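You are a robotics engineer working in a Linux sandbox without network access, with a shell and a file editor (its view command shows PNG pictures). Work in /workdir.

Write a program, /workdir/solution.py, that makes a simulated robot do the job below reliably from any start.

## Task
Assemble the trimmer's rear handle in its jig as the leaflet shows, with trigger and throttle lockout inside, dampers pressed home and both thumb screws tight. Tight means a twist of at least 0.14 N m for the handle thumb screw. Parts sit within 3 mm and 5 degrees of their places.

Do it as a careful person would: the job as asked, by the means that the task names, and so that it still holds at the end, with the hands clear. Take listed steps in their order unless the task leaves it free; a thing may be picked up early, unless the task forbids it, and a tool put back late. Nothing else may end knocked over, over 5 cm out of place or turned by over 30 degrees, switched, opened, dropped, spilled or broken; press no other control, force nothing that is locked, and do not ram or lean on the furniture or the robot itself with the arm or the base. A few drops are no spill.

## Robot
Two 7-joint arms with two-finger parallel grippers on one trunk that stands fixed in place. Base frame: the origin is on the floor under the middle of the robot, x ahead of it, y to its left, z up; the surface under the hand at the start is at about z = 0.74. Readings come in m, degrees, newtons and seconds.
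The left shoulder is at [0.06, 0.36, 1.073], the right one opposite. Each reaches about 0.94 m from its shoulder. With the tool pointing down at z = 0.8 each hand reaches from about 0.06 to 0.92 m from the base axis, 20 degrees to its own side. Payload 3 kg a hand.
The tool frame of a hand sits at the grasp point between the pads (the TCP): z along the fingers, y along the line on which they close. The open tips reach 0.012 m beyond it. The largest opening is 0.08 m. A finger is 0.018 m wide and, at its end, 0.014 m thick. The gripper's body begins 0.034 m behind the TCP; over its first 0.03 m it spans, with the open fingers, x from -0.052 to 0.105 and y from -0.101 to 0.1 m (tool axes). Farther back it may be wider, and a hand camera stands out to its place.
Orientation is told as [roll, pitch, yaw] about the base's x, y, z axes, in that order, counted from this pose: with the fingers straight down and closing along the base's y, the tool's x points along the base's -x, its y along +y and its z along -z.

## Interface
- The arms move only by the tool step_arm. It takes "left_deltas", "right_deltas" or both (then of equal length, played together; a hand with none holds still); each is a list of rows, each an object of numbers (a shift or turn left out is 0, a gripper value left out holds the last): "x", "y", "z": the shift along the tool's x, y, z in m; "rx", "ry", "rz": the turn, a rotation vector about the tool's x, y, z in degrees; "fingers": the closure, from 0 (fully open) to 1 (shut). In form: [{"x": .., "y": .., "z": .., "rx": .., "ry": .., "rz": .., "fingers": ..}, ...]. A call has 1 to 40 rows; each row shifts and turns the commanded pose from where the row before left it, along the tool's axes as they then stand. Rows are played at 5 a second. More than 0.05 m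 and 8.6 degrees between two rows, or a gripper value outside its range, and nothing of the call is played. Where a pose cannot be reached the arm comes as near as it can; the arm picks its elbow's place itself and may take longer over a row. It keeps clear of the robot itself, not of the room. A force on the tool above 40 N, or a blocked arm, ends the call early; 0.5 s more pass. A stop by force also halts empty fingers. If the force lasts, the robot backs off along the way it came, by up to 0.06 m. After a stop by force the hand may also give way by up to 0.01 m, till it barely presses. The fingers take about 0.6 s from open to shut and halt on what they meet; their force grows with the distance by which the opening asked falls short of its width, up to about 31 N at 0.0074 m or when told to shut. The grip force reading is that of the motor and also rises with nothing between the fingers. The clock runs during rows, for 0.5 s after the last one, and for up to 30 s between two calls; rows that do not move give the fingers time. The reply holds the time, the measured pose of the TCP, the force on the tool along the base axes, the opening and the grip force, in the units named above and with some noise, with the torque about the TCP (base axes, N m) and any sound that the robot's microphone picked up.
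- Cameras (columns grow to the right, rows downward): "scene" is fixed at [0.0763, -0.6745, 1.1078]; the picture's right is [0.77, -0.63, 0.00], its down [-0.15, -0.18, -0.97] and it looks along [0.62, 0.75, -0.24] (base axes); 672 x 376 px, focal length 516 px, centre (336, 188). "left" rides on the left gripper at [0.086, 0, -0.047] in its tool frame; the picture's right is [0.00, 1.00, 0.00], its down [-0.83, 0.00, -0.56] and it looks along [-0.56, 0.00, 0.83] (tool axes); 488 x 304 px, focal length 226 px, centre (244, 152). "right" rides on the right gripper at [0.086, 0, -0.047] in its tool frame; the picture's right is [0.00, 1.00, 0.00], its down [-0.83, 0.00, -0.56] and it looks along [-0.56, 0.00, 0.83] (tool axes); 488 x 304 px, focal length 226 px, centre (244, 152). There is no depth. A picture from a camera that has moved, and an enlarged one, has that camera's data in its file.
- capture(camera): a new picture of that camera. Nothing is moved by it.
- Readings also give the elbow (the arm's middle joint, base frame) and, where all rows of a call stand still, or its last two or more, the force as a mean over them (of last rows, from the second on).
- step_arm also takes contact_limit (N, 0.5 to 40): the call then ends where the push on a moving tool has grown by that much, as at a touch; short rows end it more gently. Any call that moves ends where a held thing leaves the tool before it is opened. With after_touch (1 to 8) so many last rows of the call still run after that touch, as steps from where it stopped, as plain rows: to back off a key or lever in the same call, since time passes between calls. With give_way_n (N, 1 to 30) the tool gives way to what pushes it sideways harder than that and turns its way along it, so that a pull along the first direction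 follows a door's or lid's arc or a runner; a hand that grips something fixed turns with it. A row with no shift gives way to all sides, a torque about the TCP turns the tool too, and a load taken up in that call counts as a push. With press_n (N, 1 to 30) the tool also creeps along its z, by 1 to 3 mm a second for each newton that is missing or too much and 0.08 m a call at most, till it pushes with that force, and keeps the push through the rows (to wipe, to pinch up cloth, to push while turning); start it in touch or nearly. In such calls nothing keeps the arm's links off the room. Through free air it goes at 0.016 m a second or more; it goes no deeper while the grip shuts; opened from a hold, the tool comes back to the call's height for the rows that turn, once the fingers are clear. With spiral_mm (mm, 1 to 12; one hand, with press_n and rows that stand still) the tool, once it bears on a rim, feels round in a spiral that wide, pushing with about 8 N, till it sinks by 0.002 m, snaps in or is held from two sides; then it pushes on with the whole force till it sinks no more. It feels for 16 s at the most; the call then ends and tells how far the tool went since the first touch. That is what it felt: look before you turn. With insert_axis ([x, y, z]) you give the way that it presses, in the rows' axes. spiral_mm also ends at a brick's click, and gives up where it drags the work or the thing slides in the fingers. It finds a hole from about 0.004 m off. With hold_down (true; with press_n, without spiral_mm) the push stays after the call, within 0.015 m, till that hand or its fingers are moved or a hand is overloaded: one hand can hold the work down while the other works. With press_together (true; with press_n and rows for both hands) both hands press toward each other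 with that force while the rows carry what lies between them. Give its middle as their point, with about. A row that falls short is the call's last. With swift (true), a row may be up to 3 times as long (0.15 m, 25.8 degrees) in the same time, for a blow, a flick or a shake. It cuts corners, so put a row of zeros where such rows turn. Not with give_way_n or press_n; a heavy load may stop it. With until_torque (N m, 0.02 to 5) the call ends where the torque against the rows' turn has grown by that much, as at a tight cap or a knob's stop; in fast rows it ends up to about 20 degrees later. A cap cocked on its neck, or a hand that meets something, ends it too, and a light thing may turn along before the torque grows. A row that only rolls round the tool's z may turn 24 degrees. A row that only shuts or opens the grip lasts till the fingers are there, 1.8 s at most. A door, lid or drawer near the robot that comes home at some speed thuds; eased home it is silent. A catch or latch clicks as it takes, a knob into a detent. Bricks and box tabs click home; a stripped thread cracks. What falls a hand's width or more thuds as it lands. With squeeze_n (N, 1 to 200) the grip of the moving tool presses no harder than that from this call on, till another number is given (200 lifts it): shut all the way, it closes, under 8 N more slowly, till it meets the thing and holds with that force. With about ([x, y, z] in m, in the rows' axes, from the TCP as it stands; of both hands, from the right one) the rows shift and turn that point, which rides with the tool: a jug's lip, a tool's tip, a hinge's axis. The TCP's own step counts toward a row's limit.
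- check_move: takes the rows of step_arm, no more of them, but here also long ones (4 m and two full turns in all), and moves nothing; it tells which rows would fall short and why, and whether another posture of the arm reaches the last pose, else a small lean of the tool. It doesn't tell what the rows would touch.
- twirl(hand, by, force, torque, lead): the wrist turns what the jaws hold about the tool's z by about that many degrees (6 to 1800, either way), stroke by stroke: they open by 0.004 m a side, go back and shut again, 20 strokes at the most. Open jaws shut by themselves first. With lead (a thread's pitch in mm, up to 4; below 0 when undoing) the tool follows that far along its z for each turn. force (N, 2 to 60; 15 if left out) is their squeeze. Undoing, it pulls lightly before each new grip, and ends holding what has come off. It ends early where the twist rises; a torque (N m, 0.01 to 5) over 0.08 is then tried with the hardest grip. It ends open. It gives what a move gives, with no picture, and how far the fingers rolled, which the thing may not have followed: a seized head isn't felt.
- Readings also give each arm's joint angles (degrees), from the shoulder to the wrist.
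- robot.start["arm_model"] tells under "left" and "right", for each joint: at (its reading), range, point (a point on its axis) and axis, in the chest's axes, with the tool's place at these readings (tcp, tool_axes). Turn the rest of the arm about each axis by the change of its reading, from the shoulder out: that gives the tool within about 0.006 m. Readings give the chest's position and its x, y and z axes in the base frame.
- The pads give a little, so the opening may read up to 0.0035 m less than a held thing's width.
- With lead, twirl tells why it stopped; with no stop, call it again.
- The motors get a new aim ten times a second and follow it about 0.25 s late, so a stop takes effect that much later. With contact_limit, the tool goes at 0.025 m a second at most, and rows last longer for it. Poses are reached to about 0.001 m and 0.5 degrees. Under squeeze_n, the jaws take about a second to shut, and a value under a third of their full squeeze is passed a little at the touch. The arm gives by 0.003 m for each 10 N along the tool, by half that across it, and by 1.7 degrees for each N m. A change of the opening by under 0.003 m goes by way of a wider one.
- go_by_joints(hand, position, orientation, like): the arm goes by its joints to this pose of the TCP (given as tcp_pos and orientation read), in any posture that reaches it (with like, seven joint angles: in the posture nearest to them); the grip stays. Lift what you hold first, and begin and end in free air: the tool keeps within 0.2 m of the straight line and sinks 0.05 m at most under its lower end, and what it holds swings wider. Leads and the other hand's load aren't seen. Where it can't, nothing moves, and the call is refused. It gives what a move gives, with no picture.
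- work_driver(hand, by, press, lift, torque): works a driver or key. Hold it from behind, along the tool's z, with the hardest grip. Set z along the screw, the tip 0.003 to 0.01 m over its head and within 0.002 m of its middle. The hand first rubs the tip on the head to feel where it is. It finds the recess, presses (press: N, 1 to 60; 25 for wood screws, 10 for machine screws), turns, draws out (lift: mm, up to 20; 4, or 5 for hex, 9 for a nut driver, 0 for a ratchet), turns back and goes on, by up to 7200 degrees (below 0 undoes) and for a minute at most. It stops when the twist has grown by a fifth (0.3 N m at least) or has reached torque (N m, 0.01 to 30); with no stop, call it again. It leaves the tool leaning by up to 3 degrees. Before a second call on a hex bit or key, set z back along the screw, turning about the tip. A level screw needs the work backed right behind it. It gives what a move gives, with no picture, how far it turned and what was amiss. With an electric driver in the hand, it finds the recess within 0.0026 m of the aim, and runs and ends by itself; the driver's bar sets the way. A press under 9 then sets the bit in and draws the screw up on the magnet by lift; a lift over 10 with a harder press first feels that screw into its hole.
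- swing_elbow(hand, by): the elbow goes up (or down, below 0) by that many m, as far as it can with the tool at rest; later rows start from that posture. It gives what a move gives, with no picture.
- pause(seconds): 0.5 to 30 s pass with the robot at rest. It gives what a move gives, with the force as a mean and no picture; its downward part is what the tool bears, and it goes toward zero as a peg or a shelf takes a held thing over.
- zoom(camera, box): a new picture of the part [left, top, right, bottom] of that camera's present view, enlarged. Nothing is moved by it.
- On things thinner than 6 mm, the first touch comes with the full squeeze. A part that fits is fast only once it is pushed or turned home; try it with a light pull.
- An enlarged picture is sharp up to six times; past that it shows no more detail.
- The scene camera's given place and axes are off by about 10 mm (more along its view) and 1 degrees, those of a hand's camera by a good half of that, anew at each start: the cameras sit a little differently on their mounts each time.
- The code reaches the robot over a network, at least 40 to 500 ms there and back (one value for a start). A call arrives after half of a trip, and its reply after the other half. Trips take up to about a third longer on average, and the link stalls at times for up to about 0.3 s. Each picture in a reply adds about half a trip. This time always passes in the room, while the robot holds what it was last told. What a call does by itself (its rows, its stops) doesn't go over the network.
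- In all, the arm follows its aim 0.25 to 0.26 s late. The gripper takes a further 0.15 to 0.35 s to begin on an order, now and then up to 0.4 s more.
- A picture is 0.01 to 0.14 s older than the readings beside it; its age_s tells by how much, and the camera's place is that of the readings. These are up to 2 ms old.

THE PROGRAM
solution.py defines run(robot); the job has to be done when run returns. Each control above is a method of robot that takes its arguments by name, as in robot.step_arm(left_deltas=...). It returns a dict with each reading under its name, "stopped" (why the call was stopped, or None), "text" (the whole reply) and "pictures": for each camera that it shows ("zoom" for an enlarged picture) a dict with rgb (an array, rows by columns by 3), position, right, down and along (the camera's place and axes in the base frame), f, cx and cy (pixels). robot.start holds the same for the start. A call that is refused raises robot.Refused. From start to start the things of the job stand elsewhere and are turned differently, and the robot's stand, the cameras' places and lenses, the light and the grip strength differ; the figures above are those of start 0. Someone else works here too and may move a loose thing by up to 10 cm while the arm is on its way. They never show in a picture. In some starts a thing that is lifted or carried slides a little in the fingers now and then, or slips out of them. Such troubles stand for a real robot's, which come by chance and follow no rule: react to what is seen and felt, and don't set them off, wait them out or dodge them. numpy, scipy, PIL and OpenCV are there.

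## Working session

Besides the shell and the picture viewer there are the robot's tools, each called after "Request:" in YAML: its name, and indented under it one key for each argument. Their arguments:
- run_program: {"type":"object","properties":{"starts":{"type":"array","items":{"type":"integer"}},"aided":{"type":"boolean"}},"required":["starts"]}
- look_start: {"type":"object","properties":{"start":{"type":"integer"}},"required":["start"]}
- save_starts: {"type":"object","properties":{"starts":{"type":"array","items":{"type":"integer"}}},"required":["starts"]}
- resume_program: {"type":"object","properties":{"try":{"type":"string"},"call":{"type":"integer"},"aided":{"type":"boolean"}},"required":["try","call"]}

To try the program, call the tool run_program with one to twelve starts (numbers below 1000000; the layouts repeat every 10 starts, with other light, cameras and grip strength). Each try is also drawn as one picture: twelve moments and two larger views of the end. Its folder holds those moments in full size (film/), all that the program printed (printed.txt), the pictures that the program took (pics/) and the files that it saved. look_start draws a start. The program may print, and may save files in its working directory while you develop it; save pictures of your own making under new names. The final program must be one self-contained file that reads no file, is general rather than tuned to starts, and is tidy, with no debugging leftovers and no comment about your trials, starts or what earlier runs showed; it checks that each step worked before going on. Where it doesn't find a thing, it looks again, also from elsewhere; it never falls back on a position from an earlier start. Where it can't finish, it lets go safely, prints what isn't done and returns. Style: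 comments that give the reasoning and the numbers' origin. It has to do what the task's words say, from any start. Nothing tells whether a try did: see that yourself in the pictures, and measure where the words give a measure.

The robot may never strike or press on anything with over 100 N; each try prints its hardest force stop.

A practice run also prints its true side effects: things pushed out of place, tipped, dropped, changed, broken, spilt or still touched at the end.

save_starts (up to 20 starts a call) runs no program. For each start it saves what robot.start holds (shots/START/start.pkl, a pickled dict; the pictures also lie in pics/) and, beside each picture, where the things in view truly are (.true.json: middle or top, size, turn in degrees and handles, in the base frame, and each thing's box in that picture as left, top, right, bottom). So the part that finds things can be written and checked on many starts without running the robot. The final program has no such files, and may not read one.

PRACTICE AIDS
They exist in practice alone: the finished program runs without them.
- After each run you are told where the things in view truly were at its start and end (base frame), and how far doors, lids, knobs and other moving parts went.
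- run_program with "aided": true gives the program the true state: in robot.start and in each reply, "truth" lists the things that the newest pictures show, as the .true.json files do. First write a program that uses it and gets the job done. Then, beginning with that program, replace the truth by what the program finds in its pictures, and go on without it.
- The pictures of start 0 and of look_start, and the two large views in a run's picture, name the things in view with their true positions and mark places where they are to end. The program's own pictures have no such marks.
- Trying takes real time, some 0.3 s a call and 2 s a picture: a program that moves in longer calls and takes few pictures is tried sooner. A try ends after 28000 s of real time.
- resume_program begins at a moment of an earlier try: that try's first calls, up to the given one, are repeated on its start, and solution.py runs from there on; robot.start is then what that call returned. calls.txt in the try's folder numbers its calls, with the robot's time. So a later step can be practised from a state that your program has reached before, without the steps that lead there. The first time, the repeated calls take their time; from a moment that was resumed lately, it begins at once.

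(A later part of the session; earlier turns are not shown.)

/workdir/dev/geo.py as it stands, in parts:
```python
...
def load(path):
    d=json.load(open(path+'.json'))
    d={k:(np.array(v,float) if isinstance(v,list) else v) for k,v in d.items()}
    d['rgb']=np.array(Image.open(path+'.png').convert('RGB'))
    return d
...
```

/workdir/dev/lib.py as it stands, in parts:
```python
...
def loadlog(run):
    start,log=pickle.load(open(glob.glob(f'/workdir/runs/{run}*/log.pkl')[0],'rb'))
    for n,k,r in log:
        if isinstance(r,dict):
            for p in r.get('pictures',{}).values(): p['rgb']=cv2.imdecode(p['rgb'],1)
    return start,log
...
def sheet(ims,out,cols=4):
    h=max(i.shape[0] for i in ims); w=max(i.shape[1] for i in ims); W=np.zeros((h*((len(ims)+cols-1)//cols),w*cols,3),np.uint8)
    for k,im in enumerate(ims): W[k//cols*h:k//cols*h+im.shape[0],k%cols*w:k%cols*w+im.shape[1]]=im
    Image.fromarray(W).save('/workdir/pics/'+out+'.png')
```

```bash
cd /workdir; cat src/e_plan.py src/f_job.py
```

```text
# ---------------------------------------------------------------- planning

class Heights:
    """How high things stand over each square millimetre of the bench."""
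    CORNER, SHAPE = np.array([400, -750]), (750, 1400)

    def __init__(self, grid=None):
        self.grid = np.zeros(self.SHAPE, np.float32) if grid is None else grid.copy()

    def stamp(self, solid, pose):
        corners = carry(pose, solid.vertices)
        cells = np.round(16 * (corners[:, :2] - self.CORNER)).astype(np.int32)[:, ::-1]
        layer = np.zeros_like(self.grid)
        upward = [solid.faces[k] for k in np.flatnonzero(solid.normals @ pose[2, :3] > 1e-6)]
        for face in sorted(upward, key=lambda face: corners[face, 2].max()):
            cv2.fillPoly(layer, [cells[face]], float(corners[face, 2].max()), shift=4)
        np.maximum(self.grid, layer, out=self.grid)
        return self

    def at(self, points):
        cells = np.round(points[..., :2] - self.CORNER).astype(int).clip(0, np.array(self.SHAPE) - 1)
        return self.grid[cells[..., 0], cells[..., 1]]

    def clears(self, tools, opening, margin=0.8):
        """For each tool pose, whether the hand stays over everything."""
        points = underside(opening, margin) @ tools[..., :3, :3].swapaxes(-1, -2) + tools[..., None, :3, 3]
        return (points[..., 2] - self.at(points) > 0.75).all(-1)


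@functools.cache
def underside(opening, margin):
    """Points on the hand's lower faces, in the tool's frame, widened by the margin (measured in pictures)."""
    def patch(x0, x1, y0, y1, z, spacing):
        xs, ys = (np.linspace(a - margin, b + margin, int((b - a) / spacing) + 2) for a, b in ((x0, x1), (y0, y1)))
        return np.array([(x, y, z) for x in xs for y in ys])

    inner = opening / 2
    finger = np.vstack([patch(-5.5 + margin, 5.5 - margin, inner, inner + 14.5, 12, 3),  # its corners are rounded
                        patch(-9, 9, inner, inner + 14.5, 9.5, 3), patch(-10, 10, inner, inner + 24, -12, 6)])
    return np.vstack([finger, finger * (1, -1, 1), patch(-22, 22, -101, 101, -31, 11), patch(-52, -22, -30, 30, -41, 10),
                      patch(80, 97, -13, 13, -48, 9), patch(110, 110, -13, 13, -66, 9)])


PLAY = 4.0  # room between each open finger and the part


class Grips:
    """Every way to take an upright part from above: tool poses in the part's frame, widths and costs.

    The tool may lean about the line on which the fingers close, which adds up to 80 mm to its reach.
    """

    def __init__(self, kind):
        tools, table = [], []
        stand = frame(700, 0, TABLE)
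        own = Heights().stamp(kind.solid, stand)
        styles = itertools.product((-12, -6, 0, 6, 12, 18, 24, 30, 36), kind.tips)
        for style, (pitch, tips) in enumerate(styles):
            for (x, y, direction, width, cost), flip in itertools.product(kind.grips, (-90, 90)):
                tool = hand(0, 0, 0, direction + flip, pitch)
                lift = tips - carry(tool, underside(0, 0)[underside(0, 0)[:, 2] > 0])[:, 2].min()
                depth = kind.solid.height - lift - carry(tool, (0, 0, 12))[2]  # how much of the pads' length holds
                tool = frame(*((x, y) - carry(tool, (0, 0, 12 - min(depth, 16) / 2))[:2]), lift) @ tool
                if depth > 3.8 and own.clears(stand @ tool, width + 2 * PLAY, 0):
                    tools.append(tool)
                    table.append((width, style, cost + (pitch / 15) ** 2 + 0.3 * (pitch < 0) + (6 / depth) ** 2))
        self.tools = np.array(tools)
        self.widths, self.styles, self.costs = np.array(table).T

    def costs_at(self, pose, heights, arms):
        """The cost of each grip for each arm with the part at that pose; infinite where it can't be."""
        tools = pose @ self.tools
        costs = np.array([np.where(arm.reaches(tools), (np.maximum(arm.stretch(tools) - 685, 0) / 14) ** 2
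                                   + np.maximum(np.abs(arm.twist(tools)) - 125, 0) / 25, np.inf) for arm in arms])
        for width in np.unique(self.widths):
            some = np.flatnonzero((self.widths == width) & np.isfinite(costs).any(0))
            costs[:, some[~heights.clears(tools[some], width + 2 * PLAY)]] = np.inf
            costs[:, some[~heights.clears(tools[some], width + 2 * PLAY, 5)]] += 1.5
        return costs


grips_of = functools.cache(Grips)
Transfer = collections.namedtuple("Transfer", "cost arm grip width goal")


def best_transfer(kind, arms, taking, goal, leaving):
    """The cheapest arm and grip, given their costs where the part is taken and where it is left."""
    grips = grips_of(kind)
    last = np.tile(np.arange(len(grips.costs)), (len(arms), 1))
    if kind.any_yaw:  # a round part may be left turned any way, so by any grip of the same lean and depth
        for style in np.unique(grips.styles):
            same = np.flatnonzero(grips.styles == style)
            last[:, same] = same[leaving[:, same].argmin(1)][:, None]
    total = taking + np.take_along_axis(leaving, last, 1) + grips.costs
    a, g = np.unravel_index(total.argmin(), total.shape)
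    return Transfer(total[a, g], arms[a], grips.tools[g], grips.widths[g],
                    goal @ grips.tools[last[a, g]] @ inv(grips.tools[g]))


# ---------------------------------------------------------------- the job

HOVER = 60.0  # from this far over a grip the camera sees the part clear of the open fingers


def wall_top(points):
    """Which silhouette points of the lower shell lie on its wall's top, away from gaps and shadows."""
    x, y, z = points.T
    gaps = [(x > x0) & (x < x1) & (y > y0) & (y < y1) for x0, x1, y0, y1 in WALL_GAPS]
    return (z > WALL - 0.01) & ~np.any(gaps, 0)


def note(*things):
    print(*[np.round(t, 2) if isinstance(t, (np.ndarray, float, np.floating)) else t for t in things])


class Part:
    def __init__(self, kind, pose):
        self.kind, self.pose, self.fitted = kind, pose, False

    @property
    def points(self):
        return carry(self.pose, self.kind.solid.vertices)

    @property
    def middle(self):
        return carry(self.pose, self.kind.solid.middle)


class Job:
    def __init__(self, robot):
        self.link = Link(robot)
        self.arms = [Arm(self.link, "right"), Arm(self.link, "left")]
        self.jig, self.parts, self.views = None, [], []

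    @property
    def table(self):
        return self.jig[2, 3] - BOARD

    def use(self, arm):
        for other in self.arms:
            if other is not arm:
                other.park()

    # -------- getting to know the bench

    def viewpoint(self, arm, point, turn, pitch, distance):
        """The reachable pose that looks at the point most nearly as asked; turn counts from the arm's bearing."""
        bearing = math.degrees(math.atan2(point[1] - arm.shoulder[1], point[0] - arm.shoulder[0]))
        options = [(abs(more) / 25 + abs(p - pitch) / 12 + (d - distance) / 60, eye_on(point, bearing + turn + more, p, d))
                   for more in range(-90, 91, 15) for p in range(-20, 56, 6) for d in distance + np.arange(0, 181, 30)]
        options = [(cost, pose) for cost, pose in options
                   if arm.reaches(pose) and arm.stretch(pose) < 705 and pose[2, 3] > CRUISE]
        if not options:
            raise Trouble(f"the {arm.side} camera can't be turned on {np.round(point)}")
        return min(options, key=lambda option: option[0])[1]

    def scan(self, arm, places):
        """Wide views straight down on the bench."""
        self.use(arm)
        views = []
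        for x, y in places:
            arm.travel(eye_on(np.array([x, y, TABLE]), 180, 34, 330), opening=80)
            views.append(arm.look_wide())
        if arm.table_colour is None:
            # Bare table is most of what lies in front of the robot.
            spots = np.array([(x, y, TABLE) for x in range(600, 930, 5) for y in range(-450, 200, 5)])
            arm.table_colour = np.median(np.vstack([
                sample(View.joined(view.tiles), view.project(spots))[view.contains(view.project(spots)), :2]
                for view in views]), 0)
        return views

    def find_jig(self, views):
        """The two shells have one outline; the lower one has the brass nuts."""
        found = []
        for view in views:
            for score, pose in detect(LOWER_SHELL, view, TABLE + BOARD):
                pose, _ = refine(LOWER_SHELL, [view], pose, 10, (8, 8, 1, 0.01, 0.01, 8))
                rings = np.vstack([np.c_[circle(4.4, x, y), np.full(32, WALL)] for x, y in INSERTS])
                brass = np.nan_to_num(sample(view.likeness("yellow"), view.project(carry(pose, rings)))).mean()
                if brass > 0.15:
                    found.append((score + brass, pose))
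        return max(found, key=lambda item: item[0])[1] if found else None

    def calibrate(self, arm, jig):
        """Looks at both ends of the lower shell from several sides, and fits the camera's mount and the
        jig's pose at once."""
        corners = carry(jig, LOWER_SHELL.solid.vertices)
        views = []
        for end, turn, pitch in ((1, 180, 34), (-1, 170, 10), (1, 130, 4), (-1, 70, 10), (1, 10, 4), (-1, -50, 16)):
            point = carry(jig, (-5 + 65 * end, -5, WALL))
            arm.travel(self.viewpoint(arm, point, -arm.sign * turn, pitch, 190))
            views.append(arm.look(corners[np.linalg.norm(corners - point, axis=1) < 110], 0))

        def jig_at(x):
            return jig @ frame(*x[6:])

        def in_cameras(x):
            return [inv(view.told @ nudge(x[:6])) @ jig_at(x) for view in views]

        # The task gives the mount's error as some 6 mm and 0.6 degrees.
        x, share = fit(LOWER_SHELL, views, in_cameras, (6, 6, 8, 1, 1, 1, 10, 10, 3, 3), 20, wall_top)
        note('calibrated', arm.side, x[:6], as_six(jig_at(x)), share)
        if share > 0.6:
            arm.mount, arm.calibrated = nudge(x[:6]), True
            return jig_at(x)
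        return None

    def survey(self):
        rows = [(730, -420), (790, -250), (730, -80)], [(790, 320), (730, 150), (790, -20)]
        for arm, places in zip(self.arms, rows):
            views = self.scan(arm, places)
            jig = self.calibrate(arm, self.find_jig(views))
            if self.jig is None:
                self.jig = jig
            arm.base = self.jig @ inv(jig)
            self.views += views
        for kind, count in collections.Counter(kind for kind, _ in STEPS).items():
            found = self.candidates(kind, self.views)
            note(kind.name, [(round(s, 2), *p[:2, 3].round().astype(int).tolist(), round(yaw_of(p))) for s, p in found[:4]])
            self.parts += [Part(kind, pose) for _, pose in found[:count]]
        self.map_bench(self.views)

    def candidates(self, kind, views):
        """Places where the views agree that such a part stands on the table, best first, as (score, pose)."""
        found = sorted(((score, pose, view) for view in views for score, pose in detect(kind, view, self.table)),
                       key=lambda item: -item[0])
        jig, places = Heights().stamp(JIG, self.jig), []
        while found:
            score, pose, view = found[0]
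            middle = carry(pose, kind.solid.middle)
            near = [np.linalg.norm(carry(other, kind.solid.middle) - middle) < 6 + 0.3 * kind.solid.radius
                    for _, other, _ in found]
            scores = [item[0] for item, close in zip(found, near) if close]
            found = [item for item, close in zip(found, near) if not close]
            if jig.at(middle) == 0 and self.on_bare_table(kind, pose, view):
                if kind is not SPRING:
                    pose = refine(kind, [view], pose, 4, (3, 3, 0.01, 0.01, 0.01, 6))[0]
                places.append((score + 0.1 * min(len(scores) - 1, 2), pose))
        return sorted(places, key=lambda place: -place[0])

    @staticmethod
    def on_bare_table(kind, pose, view):
        """Whether there is table round the part, as there isn't round the leaflet's drawings."""
        size = view.scale(pose[:3, 3])
        distance = cv2.distanceTransform(1 - kind.solid.mask(view, inv(view.camera) @ pose), cv2.DIST_L2, 3)
        around = (distance > 5 * size) & (distance < 15 * size) & ~view.fingers()
        a, b, _ = view.colours()
        return around.any() and (np.hypot(a, b)[around] < 0.15).mean() > 0.3

    def map_bench(self, views):
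        """Notes where the table is bare, and how high the things that aren't parts may stand."""
        cells = np.stack(np.meshgrid(*[np.arange(0, n, 2.0) for n in Heights.SHAPE], indexing="ij"), -1)
        spots = np.dstack([cells + Heights.CORNER + 0.5, np.full(cells.shape[:2], self.table + 3)])
        strange = []
        for view in views:
            a, b, light = view.colours()
            picture = np.where(view.fingers(), np.nan, np.maximum(np.hypot(a, b) / 0.13, -light / 0.9))
            strange.append(sample(picture.astype(np.float32), view.project(spots), np.nan))
        strange = np.fmin.reduce(strange)  # table seen from one side is table
        known = Heights().stamp(JIG, self.jig)
        for part in self.parts:
            known.stamp(part.kind.solid, part.pose)
        known = cv2.dilate(known.grid[::2, ::2], np.ones((9, 9))) > 0
        taken = cv2.morphologyEx(((strange > 1) & ~known).astype(np.uint8), cv2.MORPH_OPEN, np.ones((2, 2)))
        taken = cv2.morphologyEx(taken, cv2.MORPH_CLOSE, np.ones((9, 9))) > 0
        bare = ~taken & (np.isfinite(strange) | known)
        # Nothing stands in front of the table's edge. The leaflet at its back leans away by 28 degrees.
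        front = np.argmax(bare[:, np.abs(spots[0, :, 1] - self.jig[1, 3]) < 300].mean(1) > 0.7)
        taken[:front + 2] = bare[:front + 2] = False
        x = spots[..., 0]
        back = np.maximum(np.where(bare, x, 0).max(0), self.jig[0, 3] + 120)
        heights = self.table + np.maximum(45.0 * taken, 1.88 * (x - back))  # no loose thing is over 45 mm high
        self.others, self.bare = (np.kron(grid, np.ones((2, 2))).astype(np.float32) for grid in (heights, bare))

    def heights(self, without=None):
        heights = Heights(self.others).stamp(JIG, self.jig)
        for part in self.parts:
            if part is not without:
                heights.stamp(part.kind.solid, part.pose)
        return heights

    # -------- choosing how to move a part

    def free_spots(self, part, heights):
        """A few places, well apart, with bare table all round for the part and the fingers."""
        free = ((self.bare > 0) & (heights.grid < self.table + 1)).astype(np.uint8)
        room = cv2.distanceTransform(free, cv2.DIST_L2, 5)
        xs, ys = np.mgrid[560:860:10, -450:400:10].reshape(2, -1)
        spots = np.c_[xs, ys][Heights(room).at(np.c_[xs, ys]) > min(part.kind.solid.radius + 25, 65)]
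        # Near the robot, and on the way from the part to the jig.
        order = (spots[:, 0] + 0.3 * np.linalg.norm(spots - part.middle[:2], axis=1)
                 + 0.5 * np.linalg.norm(spots - self.jig[:2, 3], axis=1)).argsort()
        chosen = []
        for spot in spots[order]:
            if all(np.linalg.norm(spot - other) > 55 for other in chosen):
                chosen.append(spot)
        return chosen[:12], Heights(room)

    def plan(self, part, seat):
        """The part's next transfer: straight to its seat where one grip serves at both ends, else to a
        free spot from which one does. Returns it and whether it ends at the seat."""
        kind, heights = part.kind, self.heights(part)
        grips = grips_of(kind)
        taking = grips.costs_at(part.pose, heights, self.arms)
        for costs, arm in zip(taking, self.arms):  # of equal grips, the one that the hand is nearest to
            tools = part.pose @ grips.tools
            costs += np.abs(arm.twist(tools) - arm.twist(arm.pose)) / 400
            costs += 0.6 * (np.linalg.norm(tools[:, :3, :] - raised(arm.pose, -HOVER)[:3], axis=(1, 2)) > 20)
        seating = grips.costs_at(seat, heights, self.arms)
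        best, direct = best_transfer(kind, self.arms, taking, seat, seating), True
        cost, detour = best.cost, 5.0 if kind is not SCREW else 15.0
        if cost > detour + 3:
            spots, room = self.free_spots(part, heights)
            for spot, yaw in itertools.product(spots, [0] if kind.any_yaw else range(0, 360, 30)):
                rest = frame(*spot, self.table, yaw_of(seat) + yaw) @ frame(*-kind.solid.middle[:2])
                if room.at(carry(rest, kind.solid.vertices)).min() < 12:
                    continue
                there = grips.costs_at(rest, heights, self.arms)
                first = best_transfer(kind, self.arms, taking, rest, there)
                total = detour + first.cost + best_transfer(kind, self.arms, there, seat, seating).cost
                if total < cost - 0.2:
                    best, direct, cost = first, False, total
        if not np.isfinite(cost):
            raise Trouble(f"there is no way to take the {kind.name}")
        note('plan', kind.name, best.arm.side, 'direct' if direct else f'via {best.goal[:2, 3].round()}', 'cost', cost,
             'pitch', pitch_of(best.grip), 'grip', best.grip[:3, 3], 'stretch', best.arm.stretch(part.pose @ best.grip),
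             best.arm.stretch(best.goal @ best.grip))
        return best, direct

    # -------- taking and leaving a part

    def measure(self, part, views, reach=6.0, spread=(5, 5, 1, 0.01, 0.01, 10)):
        """Fits the part's pose to close views; returns whether it is there."""
        pose, share = refine(part.kind, views, part.pose, reach, spread)
        if part.kind is SPRING and share > 0.4:
            pose, share = refine(SPRING, views, turn_spring(views, pose), 1, (*spread[:5], 2))
        note('  measured', part.kind.name, len(views), as_six(pose), 'change', pose[:3, 3] - part.pose[:3, 3], share)
        if share > 0.5:
            part.pose = pose
        return share > 0.5

    def approach(self, part, seat):
        """Goes over the part and looks, until the plan holds for where the part really is."""
        view = None
        for _ in range(6):
            transfer, direct = self.plan(part, seat)
            arm, over = transfer.arm, raised(part.pose @ transfer.grip, HOVER)
            shift, angle = arm.miss(over)
            if view and view.arm is arm and np.linalg.norm(shift) < 15 and angle < 15:
                return transfer, direct, view
            self.use(arm)
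            arm.travel(over, opening=80)
            view = arm.look(part.points, 12)
            if not self.measure(part, [view]):
                raise Trouble(f"the {part.kind.name} isn't where it was")
        raise Trouble(f"the {part.kind.name} can't be approached")

    def lower(self, arm, goal, limit):
        """Straight down to the goal in short rows; returns whether a touch of that force ended it."""
        stopped = arm.play(arm.rows([goal], 2.0) + [{"z": 0.0}], contact_limit=limit)
        note('    lower', arm.miss(goal)[0], arm.read('ft_force'), stopped and stopped[:70])
        return stopped

    def take(self, part, transfer, view):
        """Grips the part; returns its pose in the tool's frame."""
        arm, kind = transfer.arm, part.kind
        pick = part.pose @ transfer.grip
        above = raised(pick, part.points[:, 2].max() + 19 - pick[2, 3])
        arm.move(above, opening=transfer.width + 2 * PLAY)
        arm.align(above, 1.0, (0, 0, 12), 4)
        if self.lower(arm, pick, 4) and arm.miss(pick)[0][2] < -1.5:
            raise Trouble(f"the fingers met something over the {kind.name}")
        if not self.measure(part, [view, arm.look(part.points)], 2):
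            raise Trouble(f"the {kind.name} isn't between the fingers")
        arm.align(part.pose @ transfer.grip, 0.8, (0, 0, 12), 4)
        arm.set_opening(0)
        arm.play([{"z": 0.0}])
        note('  shut', arm.opening, arm.read('grasp_force'), arm.read('ft_force'))
        if not -4.5 < arm.opening - transfer.width < 3:
            raise Trouble(f"the fingers closed to {arm.opening:.0f} mm on the {kind.name}")
        view = arm.look(part.points)
        pose, share = refine(kind, [view], part.pose, 3, (1, 2, 0.1, 0.5, 0.5, 0.01 if kind.any_yaw else 4))
        note('  in hand', as_six(inv(transfer.grip @ inv(arm.pose) @ pose)), share)
        return inv(arm.pose) @ pose

    def check_hold(self, arm, part, held):
        """Looks at the part in the fingers, where it may have slid; returns its pose in the tool's frame."""
        kind = part.kind
        view = arm.look(carry(arm.pose @ held, kind.solid.vertices))
        pose, share = refine(kind, [view], arm.pose @ held, 4, (2, 0.5, 2, 2, 6, 2), arm.pose)
        points = kind.solid.vertices[view.contains(view.project(carry(pose, kind.solid.vertices)))]
        moved = np.linalg.norm(view.project(carry(pose, points)) - view.project(carry(arm.pose @ held, points)), axis=1)
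        moved = moved.mean() / view.scale(carry(pose, points).mean(0)) if len(points) else 99
        note('  hold', as_six(inv(arm.pose) @ pose @ inv(held)), 'moved', moved, share, arm.opening)
        if share < 0.35:
            raise Trouble(f"the {kind.name} isn't seen in the fingers")
        return inv(arm.pose) @ pose if moved > 0.4 else held

    def let_go(self, arm, width):
        """Takes the push off (the arm gives 0.3 mm for each newton), opens a little and rises."""
        push = arm.read("ft_force")[2]
        if push > 3:
            arm.play(arm.rows([raised(arm.pose, 0.3 * (push - 1))]))
        arm.set_opening(width + 2 * PLAY)
        arm.move(raised(arm.pose, 20), step=10)
        arm.move(raised(arm.pose, HOVER - 20), opening=80)

    def insert(self, arm, part, held, seat):
        """Lowers the held part onto its pin or into its pocket, feeling for it if it doesn't go in."""
        kind, goal = part.kind, seat @ inv(held)
        over = raised(goal, kind.entry + 3)
        arm.move(over)
        arm.align(over, 0.35, held[:3, 3])
        note('  aligned', carry(over, held[:3, 3]) - carry(arm.pose, held[:3, 3]), arm.miss(over)[1])
        self.lower(arm, raised(goal, -2), 5)
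        gap = -arm.miss(goal)[0][2]
        if gap > 1.5:
            down = [float(v) for v in -arm.pose[2, :3]]
            options = {"spiral_mm": 3} if gap > kind.entry - 4 else {}
            arm.play([{"z": 0.0}] * 10, press_n=25 if kind is DAMPER else 12, insert_axis=down, **options)
            note('    pressed', options, arm.miss(goal)[0], arm.read('ft_force'), self.link.reply['text'].split('\n')[-1])

    def fetch(self, part, seat):
        for _ in range(4):
            transfer, direct, view = self.approach(part, seat)
            arm, kind = transfer.arm, part.kind
            held = self.take(part, transfer, view)
            arm.move(raised(arm.pose, 12), step=6)
            over = raised(transfer.goal @ inv(held), 50)
            arm.travel(over, carry(held, kind.solid.vertices))
            held = self.check_hold(arm, part, held)
            if direct:
                view = arm.look(carry(self.jig, LOWER_SHELL.solid.vertices))
                centre = self.jig @ frame(*(inv(self.jig) @ seat)[:2, 3])
                x, share = fit(LOWER_SHELL, [view], lambda x: [inv(view.camera) @ centre @ frame(*x) @ inv(centre) @ self.jig], (1, 1, 0.5, 0.5), 2, wall_top)
                note('  local jig', x, share)
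                self.insert(arm, part, held, transfer.goal)
            else:
                goal = transfer.goal @ inv(held)
                arm.move(raised(goal, 6))
                self.lower(arm, raised(goal, -3), 3)
            part.pose = arm.pose @ held
            self.let_go(arm, transfer.width)
            pose, share = refine(kind, [arm.look(part.points)], transfer.goal, 3, (2, 2, 2, 1, 1, 4))
            note('  left at', as_six(inv(transfer.goal) @ pose), share, 'time', self.link.reply['time_s'])
            part.pose = transfer.goal
            if direct:
                return

    def tighten(self, screw):
        grips = grips_of(SCREW)
        costs = grips.costs_at(screw.pose, self.heights(screw), self.arms) + grips.costs
        costs[:, (np.abs(grips.tools[:, 2, 0]) > 0.01) | (grips.tools[:, 2, 3] < KNOB + 12)] = np.inf
        a, g = np.unravel_index(costs.argmin(), costs.shape)
        arm, pick = self.arms[a], screw.pose @ grips.tools[g]
        self.use(arm)
        arm.travel(raised(pick, 20), opening=32)
        arm.align(raised(pick, 20), 0.5)
        self.lower(arm, pick, 4)
        for _ in range(6):
            reply = self.link.call("twirl", hand=arm.side, by=1800, force=15, torque=0.2, lead=0.8)
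            note('  twirl', arm.miss(pick)[0], reply['stopped'], [l for l in reply['text'].split('\n') if not l.startswith(('left_', 'right_', 'chest'))])
            if 'tight' in reply['text'] or 'twist' in reply['text']:
                break
        self.let_go(arm, 24)

    def assemble(self):
        for kind, seat in STEPS:
            seat = self.jig @ seat
            part = min((part for part in self.parts if part.kind is kind and not part.fitted),
                       key=lambda part: np.linalg.norm(part.middle - seat[:3, 3]))
            self.fetch(part, seat)
            part.fitted = True
            if kind is SCREW:
                self.tighten(part)
        for arm in self.arms:
            arm.park()


def run(robot):
    job = Job(robot)
    job.survey()
    job.assemble()
```

```bash
cd /workdir; cat dev/lib.py dev/t4.py; ls runs; ls runs/010_start0; ls pics | head -50; cat shots/0/*.true.json | head -c 3000; ls shots/0 shots/0/*
```

```text
import glob,pickle,sys,re,time
from PIL import Image
exec(''.join(open(f).read() for f in sorted(glob.glob('/workdir/src/[a-z]_*.py'))))
np.set_printoptions(suppress=True,linewidth=160)
def loadlog(run):
    start,log=pickle.load(open(glob.glob(f'/workdir/runs/{run}*/log.pkl')[0],'rb'))
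    for n,k,r in log:
        if isinstance(r,dict):
            for p in r.get('pictures',{}).values(): p['rgb']=cv2.imdecode(p['rgb'],1)
    return start,log
class Done(Exception): pass
class Replay:
    """feeds the recorded replies back; moves are matched loosely"""
    class Refused(Exception): pass
    def __init__(s,run): s.start,s.log=loadlog(run); s.i=0
    def __getattr__(s,name):
        def f(**k):
            if s.i>=len(s.log): raise Done('log ended')
            n,kk,r=s.log[s.i]; s.i+=1
            if n!=name: raise Done(f'call {s.i}: log has {n}, asked {name}')
            if isinstance(r,str): raise s.Refused(r)
            return r
        return f
_init=View.__init__
ALL=[]
def _i(s,arm,tiles): _init(s,arm,tiles); s.rgb=View.joined([t['rgb'] for t in tiles]); ALL.append(s)
View.__init__=_i
def draw(view,items,gam=0.8):
    im=np.ascontiguousarray((255*(view.rgb/255.)**gam).astype(np.uint8))
    f=view.fingers().astype(np.uint8); im[(f>0)&(cv2.erode(f,np.ones((3,3)))==0)]=(255,0,255)
    for kind,pose in items:
        ic=inv(view.camera)@pose; p,n=kind.solid.silhouette(view,ic,int(150+6*kind.solid.radius))
        for x,y in np.round(view.pixels(carry(ic,p))).astype(int): im[y,x]=(0,255,255)
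    return np.ascontiguousarray(im[::-1,::-1])
def sheet(ims,out,cols=4):
    h=max(i.shape[0] for i in ims); w=max(i.shape[1] for i in ims); W=np.zeros((h*((len(ims)+cols-1)//cols),w*cols,3),np.uint8)
    for k,im in enumerate(ims): W[k//cols*h:k//cols*h+im.shape[0],k%cols*w:k%cols*w+im.shape[1]]=im
    Image.fromarray(W).save('/workdir/pics/'+out+'.png')
from lib import *
# offline: old 4-view surveys, parts, map and plans
maps=[]
for run in sys.argv[1:]:
    start,log=loadlog(run)
    class R: pass
    R.start=start; job=Job(R); cal={}
    for line in open(glob.glob(f'/workdir/runs/{run}*/printed.txt')[0]):
        if line.startswith('calibrated'):
            n=list(map(float,re.findall(r'-?\d+\.\d*',line))); cal[line.split()[1]]=n
    tiles=[]
    for n,k,r in log:
        job.link.reply={**job.link.reply,**r}
        if n=='zoom' and k['box'][2]-k['box'][0]==244 and k['box'][0] in(0,244) and k['box'][1] in (0,152):
            tiles.append(r['pictures']['zoom'])
            if len(tiles)==4: job.views.append(View(job.arms[k['camera']=='left'],tiles)); tiles=[]
    job.jig=nudge(cal['right'][6:12])
    for a in job.arms: a.mount=nudge(cal[a.side][:6]); a.calibrated=True; a.base=job.jig@inv(nudge(cal[a.side][6:12])); a.table_colour=np.array([.18,-.3])
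    t=time.time()
    for kind, count in collections.Counter(kind for kind, _ in STEPS).items():
        found = job.candidates(kind, job.views)
        note(kind.name, [(round(float(s), 2), *p[:2, 3].round().astype(int).tolist(), round(yaw_of(p))) for s, p in found[:4]])
        job.parts += [Part(kind, pose) for _, pose in found[:count]]
    job.map_bench(job.views); print('t',time.time()-t)
    h=job.heights().grid; maps.append(np.dstack([((h-job.table)*5).clip(0,255)]*2+[job.bare*80]).astype(np.uint8)[::-1,::-1][::2,::2])
    for kind,seat in STEPS:
        ps=[p for p in job.parts if p.kind is kind and not p.fitted]
        if not ps: print('missing',kind.name); continue
        p=ps[0]; t=time.time()
        for _ in range(3):
            try: tr,d=job.plan(p,job.jig@seat)
            except Trouble as e: print(e); break
            p.pose=tr.goal
            if d: break
        p.pose=job.jig@seat; p.fitted=True
        if time.time()-t>1: print('   t',round(time.time()-t,1))
sheet(maps,'a',2)
002_start1
003_start0
004_start0
005_start0
006_start7
007_start7
008_start7
009_start7
010_start0
010_start2
010_start5
calls.txt
film
film.png
log.pkl
pics
printed.txt
solution.py
a.png
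b.png
hull_floor.png
hull_wall.png
scenes.png
shots/0/start.pkl

shots/0:
pics
start.pkl

shots/0/pics:
000_left.json
000_left.png
000_left.true.json
000_right.json
000_right.png
000_right.true.json
000_scene.json
000_scene.png
000_scene.true.jsoncat: 'shots/0/*.true.json': No such file or directory
```

View /workdir/start0/pics/000_scene.png

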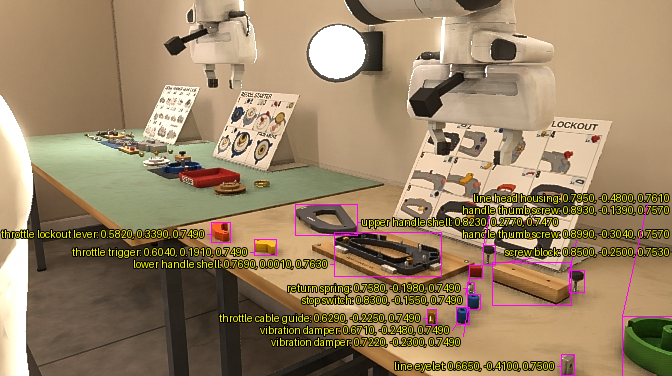

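```bash
cd /workdir; ls runs/00{2,3,4,5,6,7,8,9}*/pics | head -150 | tr '\n' ' '; cat runs/010_start0/printed.txt | head -40; cat shots/0/pics/000_scene.true.json | python3 -c "
import json,sys
d=json.load(sys.stdin)
print(type(d))
for t in (d if isinstance(d,list) else d.get('things',d)): print(json.dumps(t)[:400])"
```

```text
runs/002_start1/pics: 000_left.json 000_left.png 000_right.json 000_right.png 000_scene.json 000_scene.png  runs/003_start0/pics: 000_left.json 000_left.png 000_right.json 000_right.png 000_scene.json 000_scene.png 003_right.json 003_right.png 004_zoom.json 004_zoom.png 006_zoom.json 006_zoom.png 007_zoom.json 007_zoom.png 008_zoom.json 008_zoom.png 009_zoom.json 009_zoom.png 010_zoom.json 010_zoom.png 011_zoom.json 011_zoom.png 012_zoom.json 012_zoom.png 013_zoom.json 013_zoom.png 014_zoom.json 014_zoom.png  runs/004_start0/pics: 000_left.json 000_left.png 000_right.json 000_right.png 000_scene.json 000_scene.png 003_right.json 003_right.png 004_zoom.json 004_zoom.png 005_zoom.json 005_zoom.png 006_zoom.json 006_zoom.png 007_zoom.json 007_zoom.png 008_zoom.json 008_zoom.png 009_zoom.json 009_zoom.png 010_zoom.json 010_zoom.png 011_zoom.json 011_zoom.png 012_zoom.json 012_zoom.png 013_zoom.json 013_zoom.png 014_zoom.json 014_zoom.png 016_zoom.json 016_zoom.png 017_zoom.json 017_zoom.png 018_zoom.json 018_zoom.png 019_zoom.json 019_zoom.png 020_zoom.json 020_zoom.png  runs/005_start0/pics: 000_left.json 000_left.png 000_right.json 000_right.png 000_scene.json 000_scene.png 005_right.json 005_right.png 006_zoom.json 006_zoom.png 007_zoom.json 007_zoom.png 008_zoom.json 008_zoom.png 009_zoom.json 009_zoom.png 010_zoom.json 010_zoom.png 011_zoom.json 011_zoom.png 012_zoom.json 012_zoom.png 013_zoom.json 013_zoom.png 014_zoom.json 014_zoom.png 015_zoom.json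 015_zoom.png 016_zoom.json 016_zoom.png 017_zoom.json 017_zoom.png 020_zoom.json 020_zoom.png 021_zoom.json 021_zoom.png 022_zoom.json 022_zoom.png 023_zoom.json 023_zoom.png 024_zoom.json 024_zoom.png 025_zoom.json 025_zoom.png 026_zoom.json 026_zoom.png 027_zoom.json 027_zoom.png 028_zoom.json 028_zoom.png 029_zoom.json 029_zoom.png 030_zoom.json 030_zoom.png 031_zoom.json 031_zoom.png 032_zoom.json 032_zoom.png 033_zoom.json 033_zoom.png 034_zoom.json 034_zoom.png 035_zoom.json 035_zoom.png  runs/006_start7/pics: 000_left.json 000_left.png 000_right.json jig? right 0.67 0.34 [770.6   2.  753.9   0.    0.  -90.8]
calibrated right [ 3.53 -1.69  2.44 -0.25  0.67  0.02] [770.21  -5.2  752.64   0.     0.   -90.25] 0.79
jig? left 0.7 0.0 [824.5 280.1 748.9   0.    0.   61.9]
jig? left 0.4 0.49 [769.8  -9.4 753.9  -0.    0.  -89.6]
jig? left 0.59 0.0 [821.5 276.4 750.    0.    0.   62.1]
jig? left 0.74 0.49 [768.4  -6.6 756.3  -0.   -0.  -89.6]
calibrated left [-2.58  1.02  4.76  0.36  0.12 -0.02] [769.27  -4.45 751.43  -0.    -0.   -89.52] 0.76
calls 43 cpu 4.2
<class 'dict'>
{"name": "upper handle shell", "centre": [0.823, 0.277, 0.747], "size": [0.213, 0.123, 0.014], "yaw": 61.0, "tilt": 0, "foot_top_z": [0.74, 0.754], "box": [295, 204, 357, 235]}
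{"name": "throttle trigger", "centre": [0.604, 0.191, 0.749], "size": [0.039, 0.052, 0.019], "yaw": 40.0, "tilt": 0, "foot_top_z": [0.74, 0.759], "box": [254, 239, 276, 255]}
{"name": "throttle lockout lever", "centre": [0.582, 0.339, 0.749], "size": [0.082, 0.055, 0.019], "yaw": 49.0, "tilt": 0, "foot_top_z": [0.74, 0.759], "box": [211, 222, 230, 242]}
{"name": "return spring", "centre": [0.758, -0.198, 0.749], "size": [0.011, 0.011, 0.018], "yaw": 31.0, "tilt": 0, "foot_top_z": [0.74, 0.758], "box": [467, 282, 474, 294]}
{"name": "stop switch", "centre": [0.83, -0.155, 0.749], "size": [0.02, 0.022, 0.018], "yaw": -46.0, "tilt": 0, "foot_top_z": [0.74, 0.758], "box": [469, 265, 482, 278]}
{"name": "throttle cable guide", "centre": [0.629, -0.225, 0.749], "size": [0.024, 0.012, 0.018], "yaw": -140.0, "tilt": 0, "foot_top_z": [0.74, 0.758], "box": [427, 309, 436, 324]}
{"name": "vibration damper", "centre": [0.671, -0.248, 0.749], "size": [0.018, 0.018, 0.019], "yaw": 23.0, "tilt": 0, "foot_top_z": [0.74, 0.759], "box": [456, 307, 469, 324]}
{"name": "vibration damper", "centre": [0.722, -0.23, 0.749], "size": [0.018, 0.018, 0.019], "yaw": 90.0, "tilt": 0, "foot_top_z": [0.74, 0.759], "box": [467, 294, 480, 309]}
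{"name": "handle thumb screw", "centre": [0.899, -0.304, 0.757], "size": [0.022, 0.022, 0.034], "yaw": -135.0, "tilt": 0, "foot_top_z": [0.74, 0.774], "box": [569, 270, 584, 292]}
{"name": "handle thumb screw", "centre": [0.893, -0.139, 0.757], "size": [0.022, 0.022, 0.034], "yaw": 56.0, "tilt": 0, "foot_top_z": [0.74, 0.774], "box": [483, 245, 495, 264]}
{"name": "line eyelet", "centre": [0.665, -0.41, 0.75], "size": [0.008, 0.022, 0.02], "yaw": -90.0, "tilt": 0, "foot_top_z": [0.74, 0.76], "box": [561, 354, 574, 375]}
{"name": "screw block", "centre": [0.85, -0.25, 0.753], "size": [0.12, 0.044, 0.026], "yaw": -90.0, "tilt": 0, "foot_top_z": [0.74, 0.766], "box": [492, 262, 571, 305]}
{"name": "line eyelet", "centre": [0.665, -0.485, 0.75], "size": [0.008, 0.022, 0.02], "yaw": -84.0, "tilt": 0, "foot_top_z": [0.74, 0.76]}
{"name": "line head housing", "centre": [0.795, -0.48, 0.761], "size": [0.108, 0.108, 0.042], "yaw": -80.0, "tilt": 0, "foot_top_z": [0.74, 0.782], "box": [622, 316, 672, 376]}
{"name": "lower handle shell", "centre": [0.769, 0.001, 0.763], "size": [0.213, 0.123, 0.022], "yaw": -90.0, "tilt": 0, "foot_top_z": [0.752, 0.774], "box": [334, 232, 441, 276]}
{"name": "feed spring", "centre": [0.67, -0.59, 0.747], "size": [0.035, 0.035, 0.014], "yaw": -90.0, "tilt": 0, "foot_top_z": [0.74, 0.754]}
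```

```bash
cd /workdir/dev; python3 t4.py 010_start0 010_start2 010_start5 2>&1 | tail -80
```

```text
damper [(0.99, 722, -232, 0), (0.97, 671, -249, 0)]
cable guide [(0.84, 633, -223, -141), (0.64, 609, 170, 8)]
stop switch [(1.07, 827, -162, -46)]
return spring [(1.06, 759, -199, 0), (0.93, 671, -245, 0), (0.91, 722, -229, 0), (0.71, 961, -213, 0)]
trigger [(0.97, 605, 211, 40)]
throttle lockout [(0.91, 579, 301, 49)]
upper shell [(0.85, 831, 280, 61)]
thumb screw [(1.08, 896, -140, 0), (0.95, 900, -306, 0), (0.59, 674, -231, -1), (0.49, 722, -215, 0)]
t 5.605810642242432
plan damper right direct cost 1.33 pitch 0.0 grip [ 0.  0. 24.] stretch 594.69 682.41
plan damper right direct cost 1.34 pitch 0.0 grip [ 0.  0. 24.] stretch 542.2 639.19
plan cable guide right direct cost 3.62 pitch 0.0 grip [ 0.   0.  25.1] stretch 510.73 656.95
there is no way to take the stop switch
plan return spring right direct cost 4.01 pitch 12.0 grip [ 0.52 -1.92 24.88] stretch 640.77 697.96
there is no way to take the trigger
plan throttle lockout left direct cost 3.53 pitch 12.0 grip [ 5.16  8.23 24.88] stretch 457.74 683.0
plan upper shell left direct cost 6.49 pitch -6.0 grip [-50.6   21.75  14.31] stretch 658.83 699.92
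plan thumb screw right direct cost 7.22 pitch 30.0 grip [-3.44  0.   33.14] stretch 703.36 588.46
plan thumb screw right direct cost 4.35 pitch 24.0 grip [-2.6  0.7 33.2] stretch 693.09 668.65
damper [(0.93, 767, -370, 0), (0.83, 615, -243, 0)]
cable guide [(0.86, 642, -283, -59), (0.59, 741, 40, -109)]
stop switch [(1.01, 719, -402, -1), (0.53, 710, 160, 70)]
return spring [(0.91, 614, -241, 0), (0.88, 621, -98, 0), (0.81, 766, -372, 0), (0.76, 627, -231, 0)]
trigger [(1.12, 710, 8, 169)]
throttle lockout [(1.09, 716, 159, 132)]
upper shell [(0.93, 885, 67, -78)]
thumb screw [(1.1, 942, -280, 1), (1.01, 693, -140, 0), (0.52, 721, -375, 0), (0.52, 764, -351, -1)]
t 6.364704847335815
plan damper right direct cost 1.35 pitch 0.0 grip [ 0.  0. 24.] stretch 626.88 685.77
plan damper right direct cost 1.63 pitch 0.0 grip [ 0.  0. 24.] stretch 489.72 639.35
plan cable guide right direct cost 5.88 pitch 6.0 grip [ 0.    1.03 25.61] stretch 528.04 683.98
plan stop switch right direct cost 5.0 pitch 12.0 grip [ 0.   -1.99 24.88] stretch 585.04 693.47
plan return spring right direct cost 3.87 pitch -6.0 grip [-0.   -0.97 24.51] stretch 485.53 700.64
there is no way to take the trigger
plan throttle lockout left via [576. -41.] cost 8.91 pitch 0.0 grip [ 6.2  9.8 16. ] stretch 597.49 585.34
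plan throttle lockout right direct cost 4.25 pitch 18.0 grip [ 4.61  7.39 25.11] stretch 494.37 694.05
   t 1.1
plan upper shell left via [696. -13.] cost 10.95 pitch -12.0 grip [-61.35 -50.    14.68] stretch 702.97 672.97
plan upper shell right direct cost 1.15 pitch 0.0 grip [  0.  -50.   13.8] stretch 645.51 643.94
there is no way to take the thumb screw
plan thumb screw right direct cost 0.83 pitch 0.0 grip [ 0.  0. 32.] stretch 589.28 681.89
damper [(1.05, 916, -290, -1), (1.03, 792, -194, 0)]
cable guide [(0.76, 640, -333, -173), (0.54, 597, 139, 21), (0.49, 597, 185, -171)]
stop switch [(1.08, 760, -293, 114), (0.51, 611, 296, -6)]
return spring [(0.95, 885, 63, 0), (0.93, 793, -190, 0), (0.92, 918, -286, 0), (0.72, 755, -141, 0)]
trigger [(0.82, 598, 184, 31)]
throttle lockout [(0.96, 651, 237, 103)]
upper shell [(0.84, 772, 308, -72)]
thumb screw [(1.08, 696, -274, 0), (0.65, 759, -144, 0), (0.62, 907, -268, -1), (0.48, 632, 276, 0)]
t 6.262361288070679
there is no way to take the damper
plan damper right direct cost 1.34 pitch 0.0 grip [ 0.  0. 24.] stretch 670.03 639.7
plan cable guide right direct cost 3.9 pitch 0.0 grip [ 0.   0.  25.1] stretch 502.34 657.44
plan stop switch right direct cost 5.51 pitch 12.0 grip [ 0.   -1.99 24.88] stretch 666.03 699.36
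there is no way to take the return spring
   t 3.8
there is no way to take the trigger
plan throttle lockout left direct cost 3.39 pitch 12.0 grip [ 5.16  8.23 24.88] stretch 557.21 681.36
plan upper shell left direct cost 1.42 pitch 0.0 grip [  0.  -50.   13.8] stretch 589.98 670.21
plan thumb screw right direct cost 0.82 pitch 0.0 grip [ 0.  0. 32.] stretch 561.23 665.23
plan thumb screw right direct cost 1.71 pitch 12.0 grip [ 0.89 -0.89 32.88] stretch 671.04 691.34
```

View /workdir/pics/a.png

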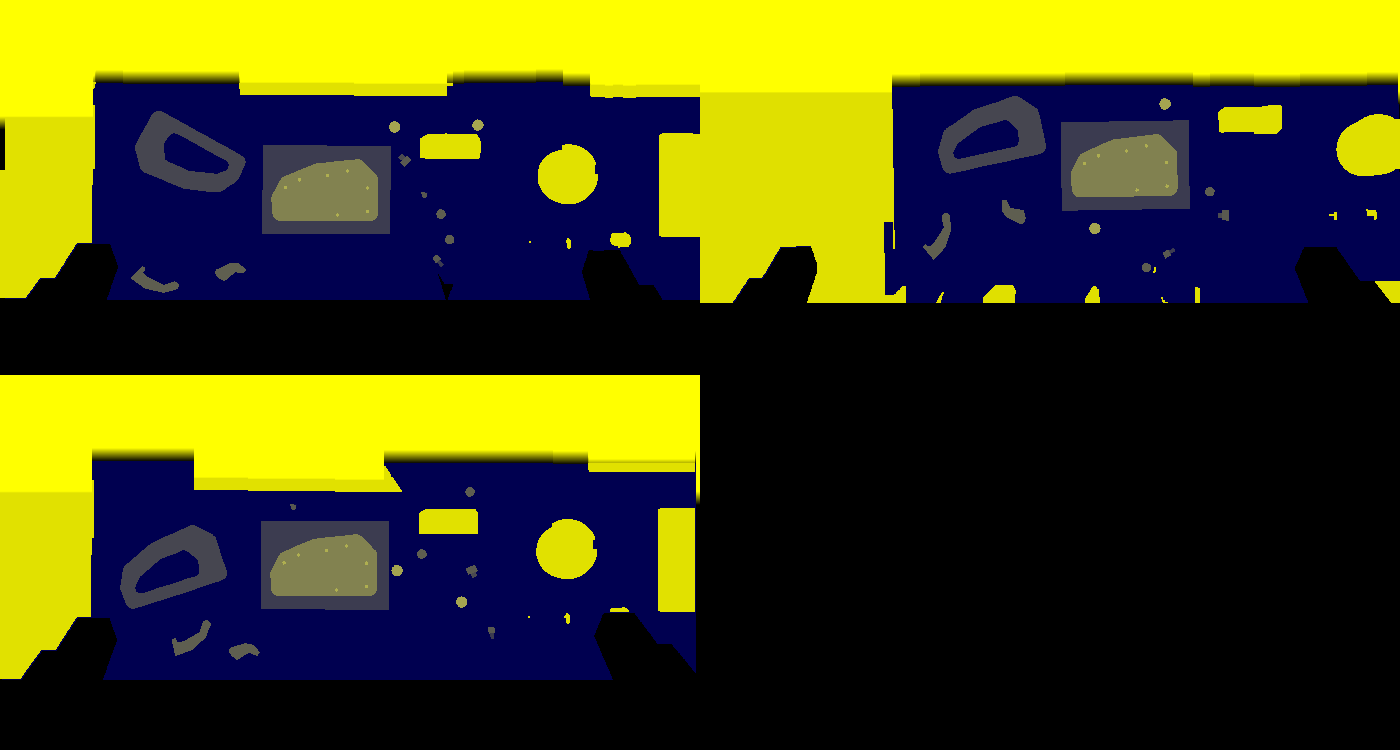

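```bash
cd /workdir/dev; cat > t5.py <<'EOF'
from lib import *
start,log=loadlog('010_start0')
ims=[r['pictures']['zoom']['rgb'][::-1,::-1] for n,k,r in log if n=='zoom']
print(len(ims))
def j(t): return np.vstack([np.hstack([t[3],t[2]]),np.hstack([t[1],t[0]])])
sheet([j(ims[0:4]),j(ims[4:8])],'b',1)
EOF
python3 t5.py
```

```text
26
```

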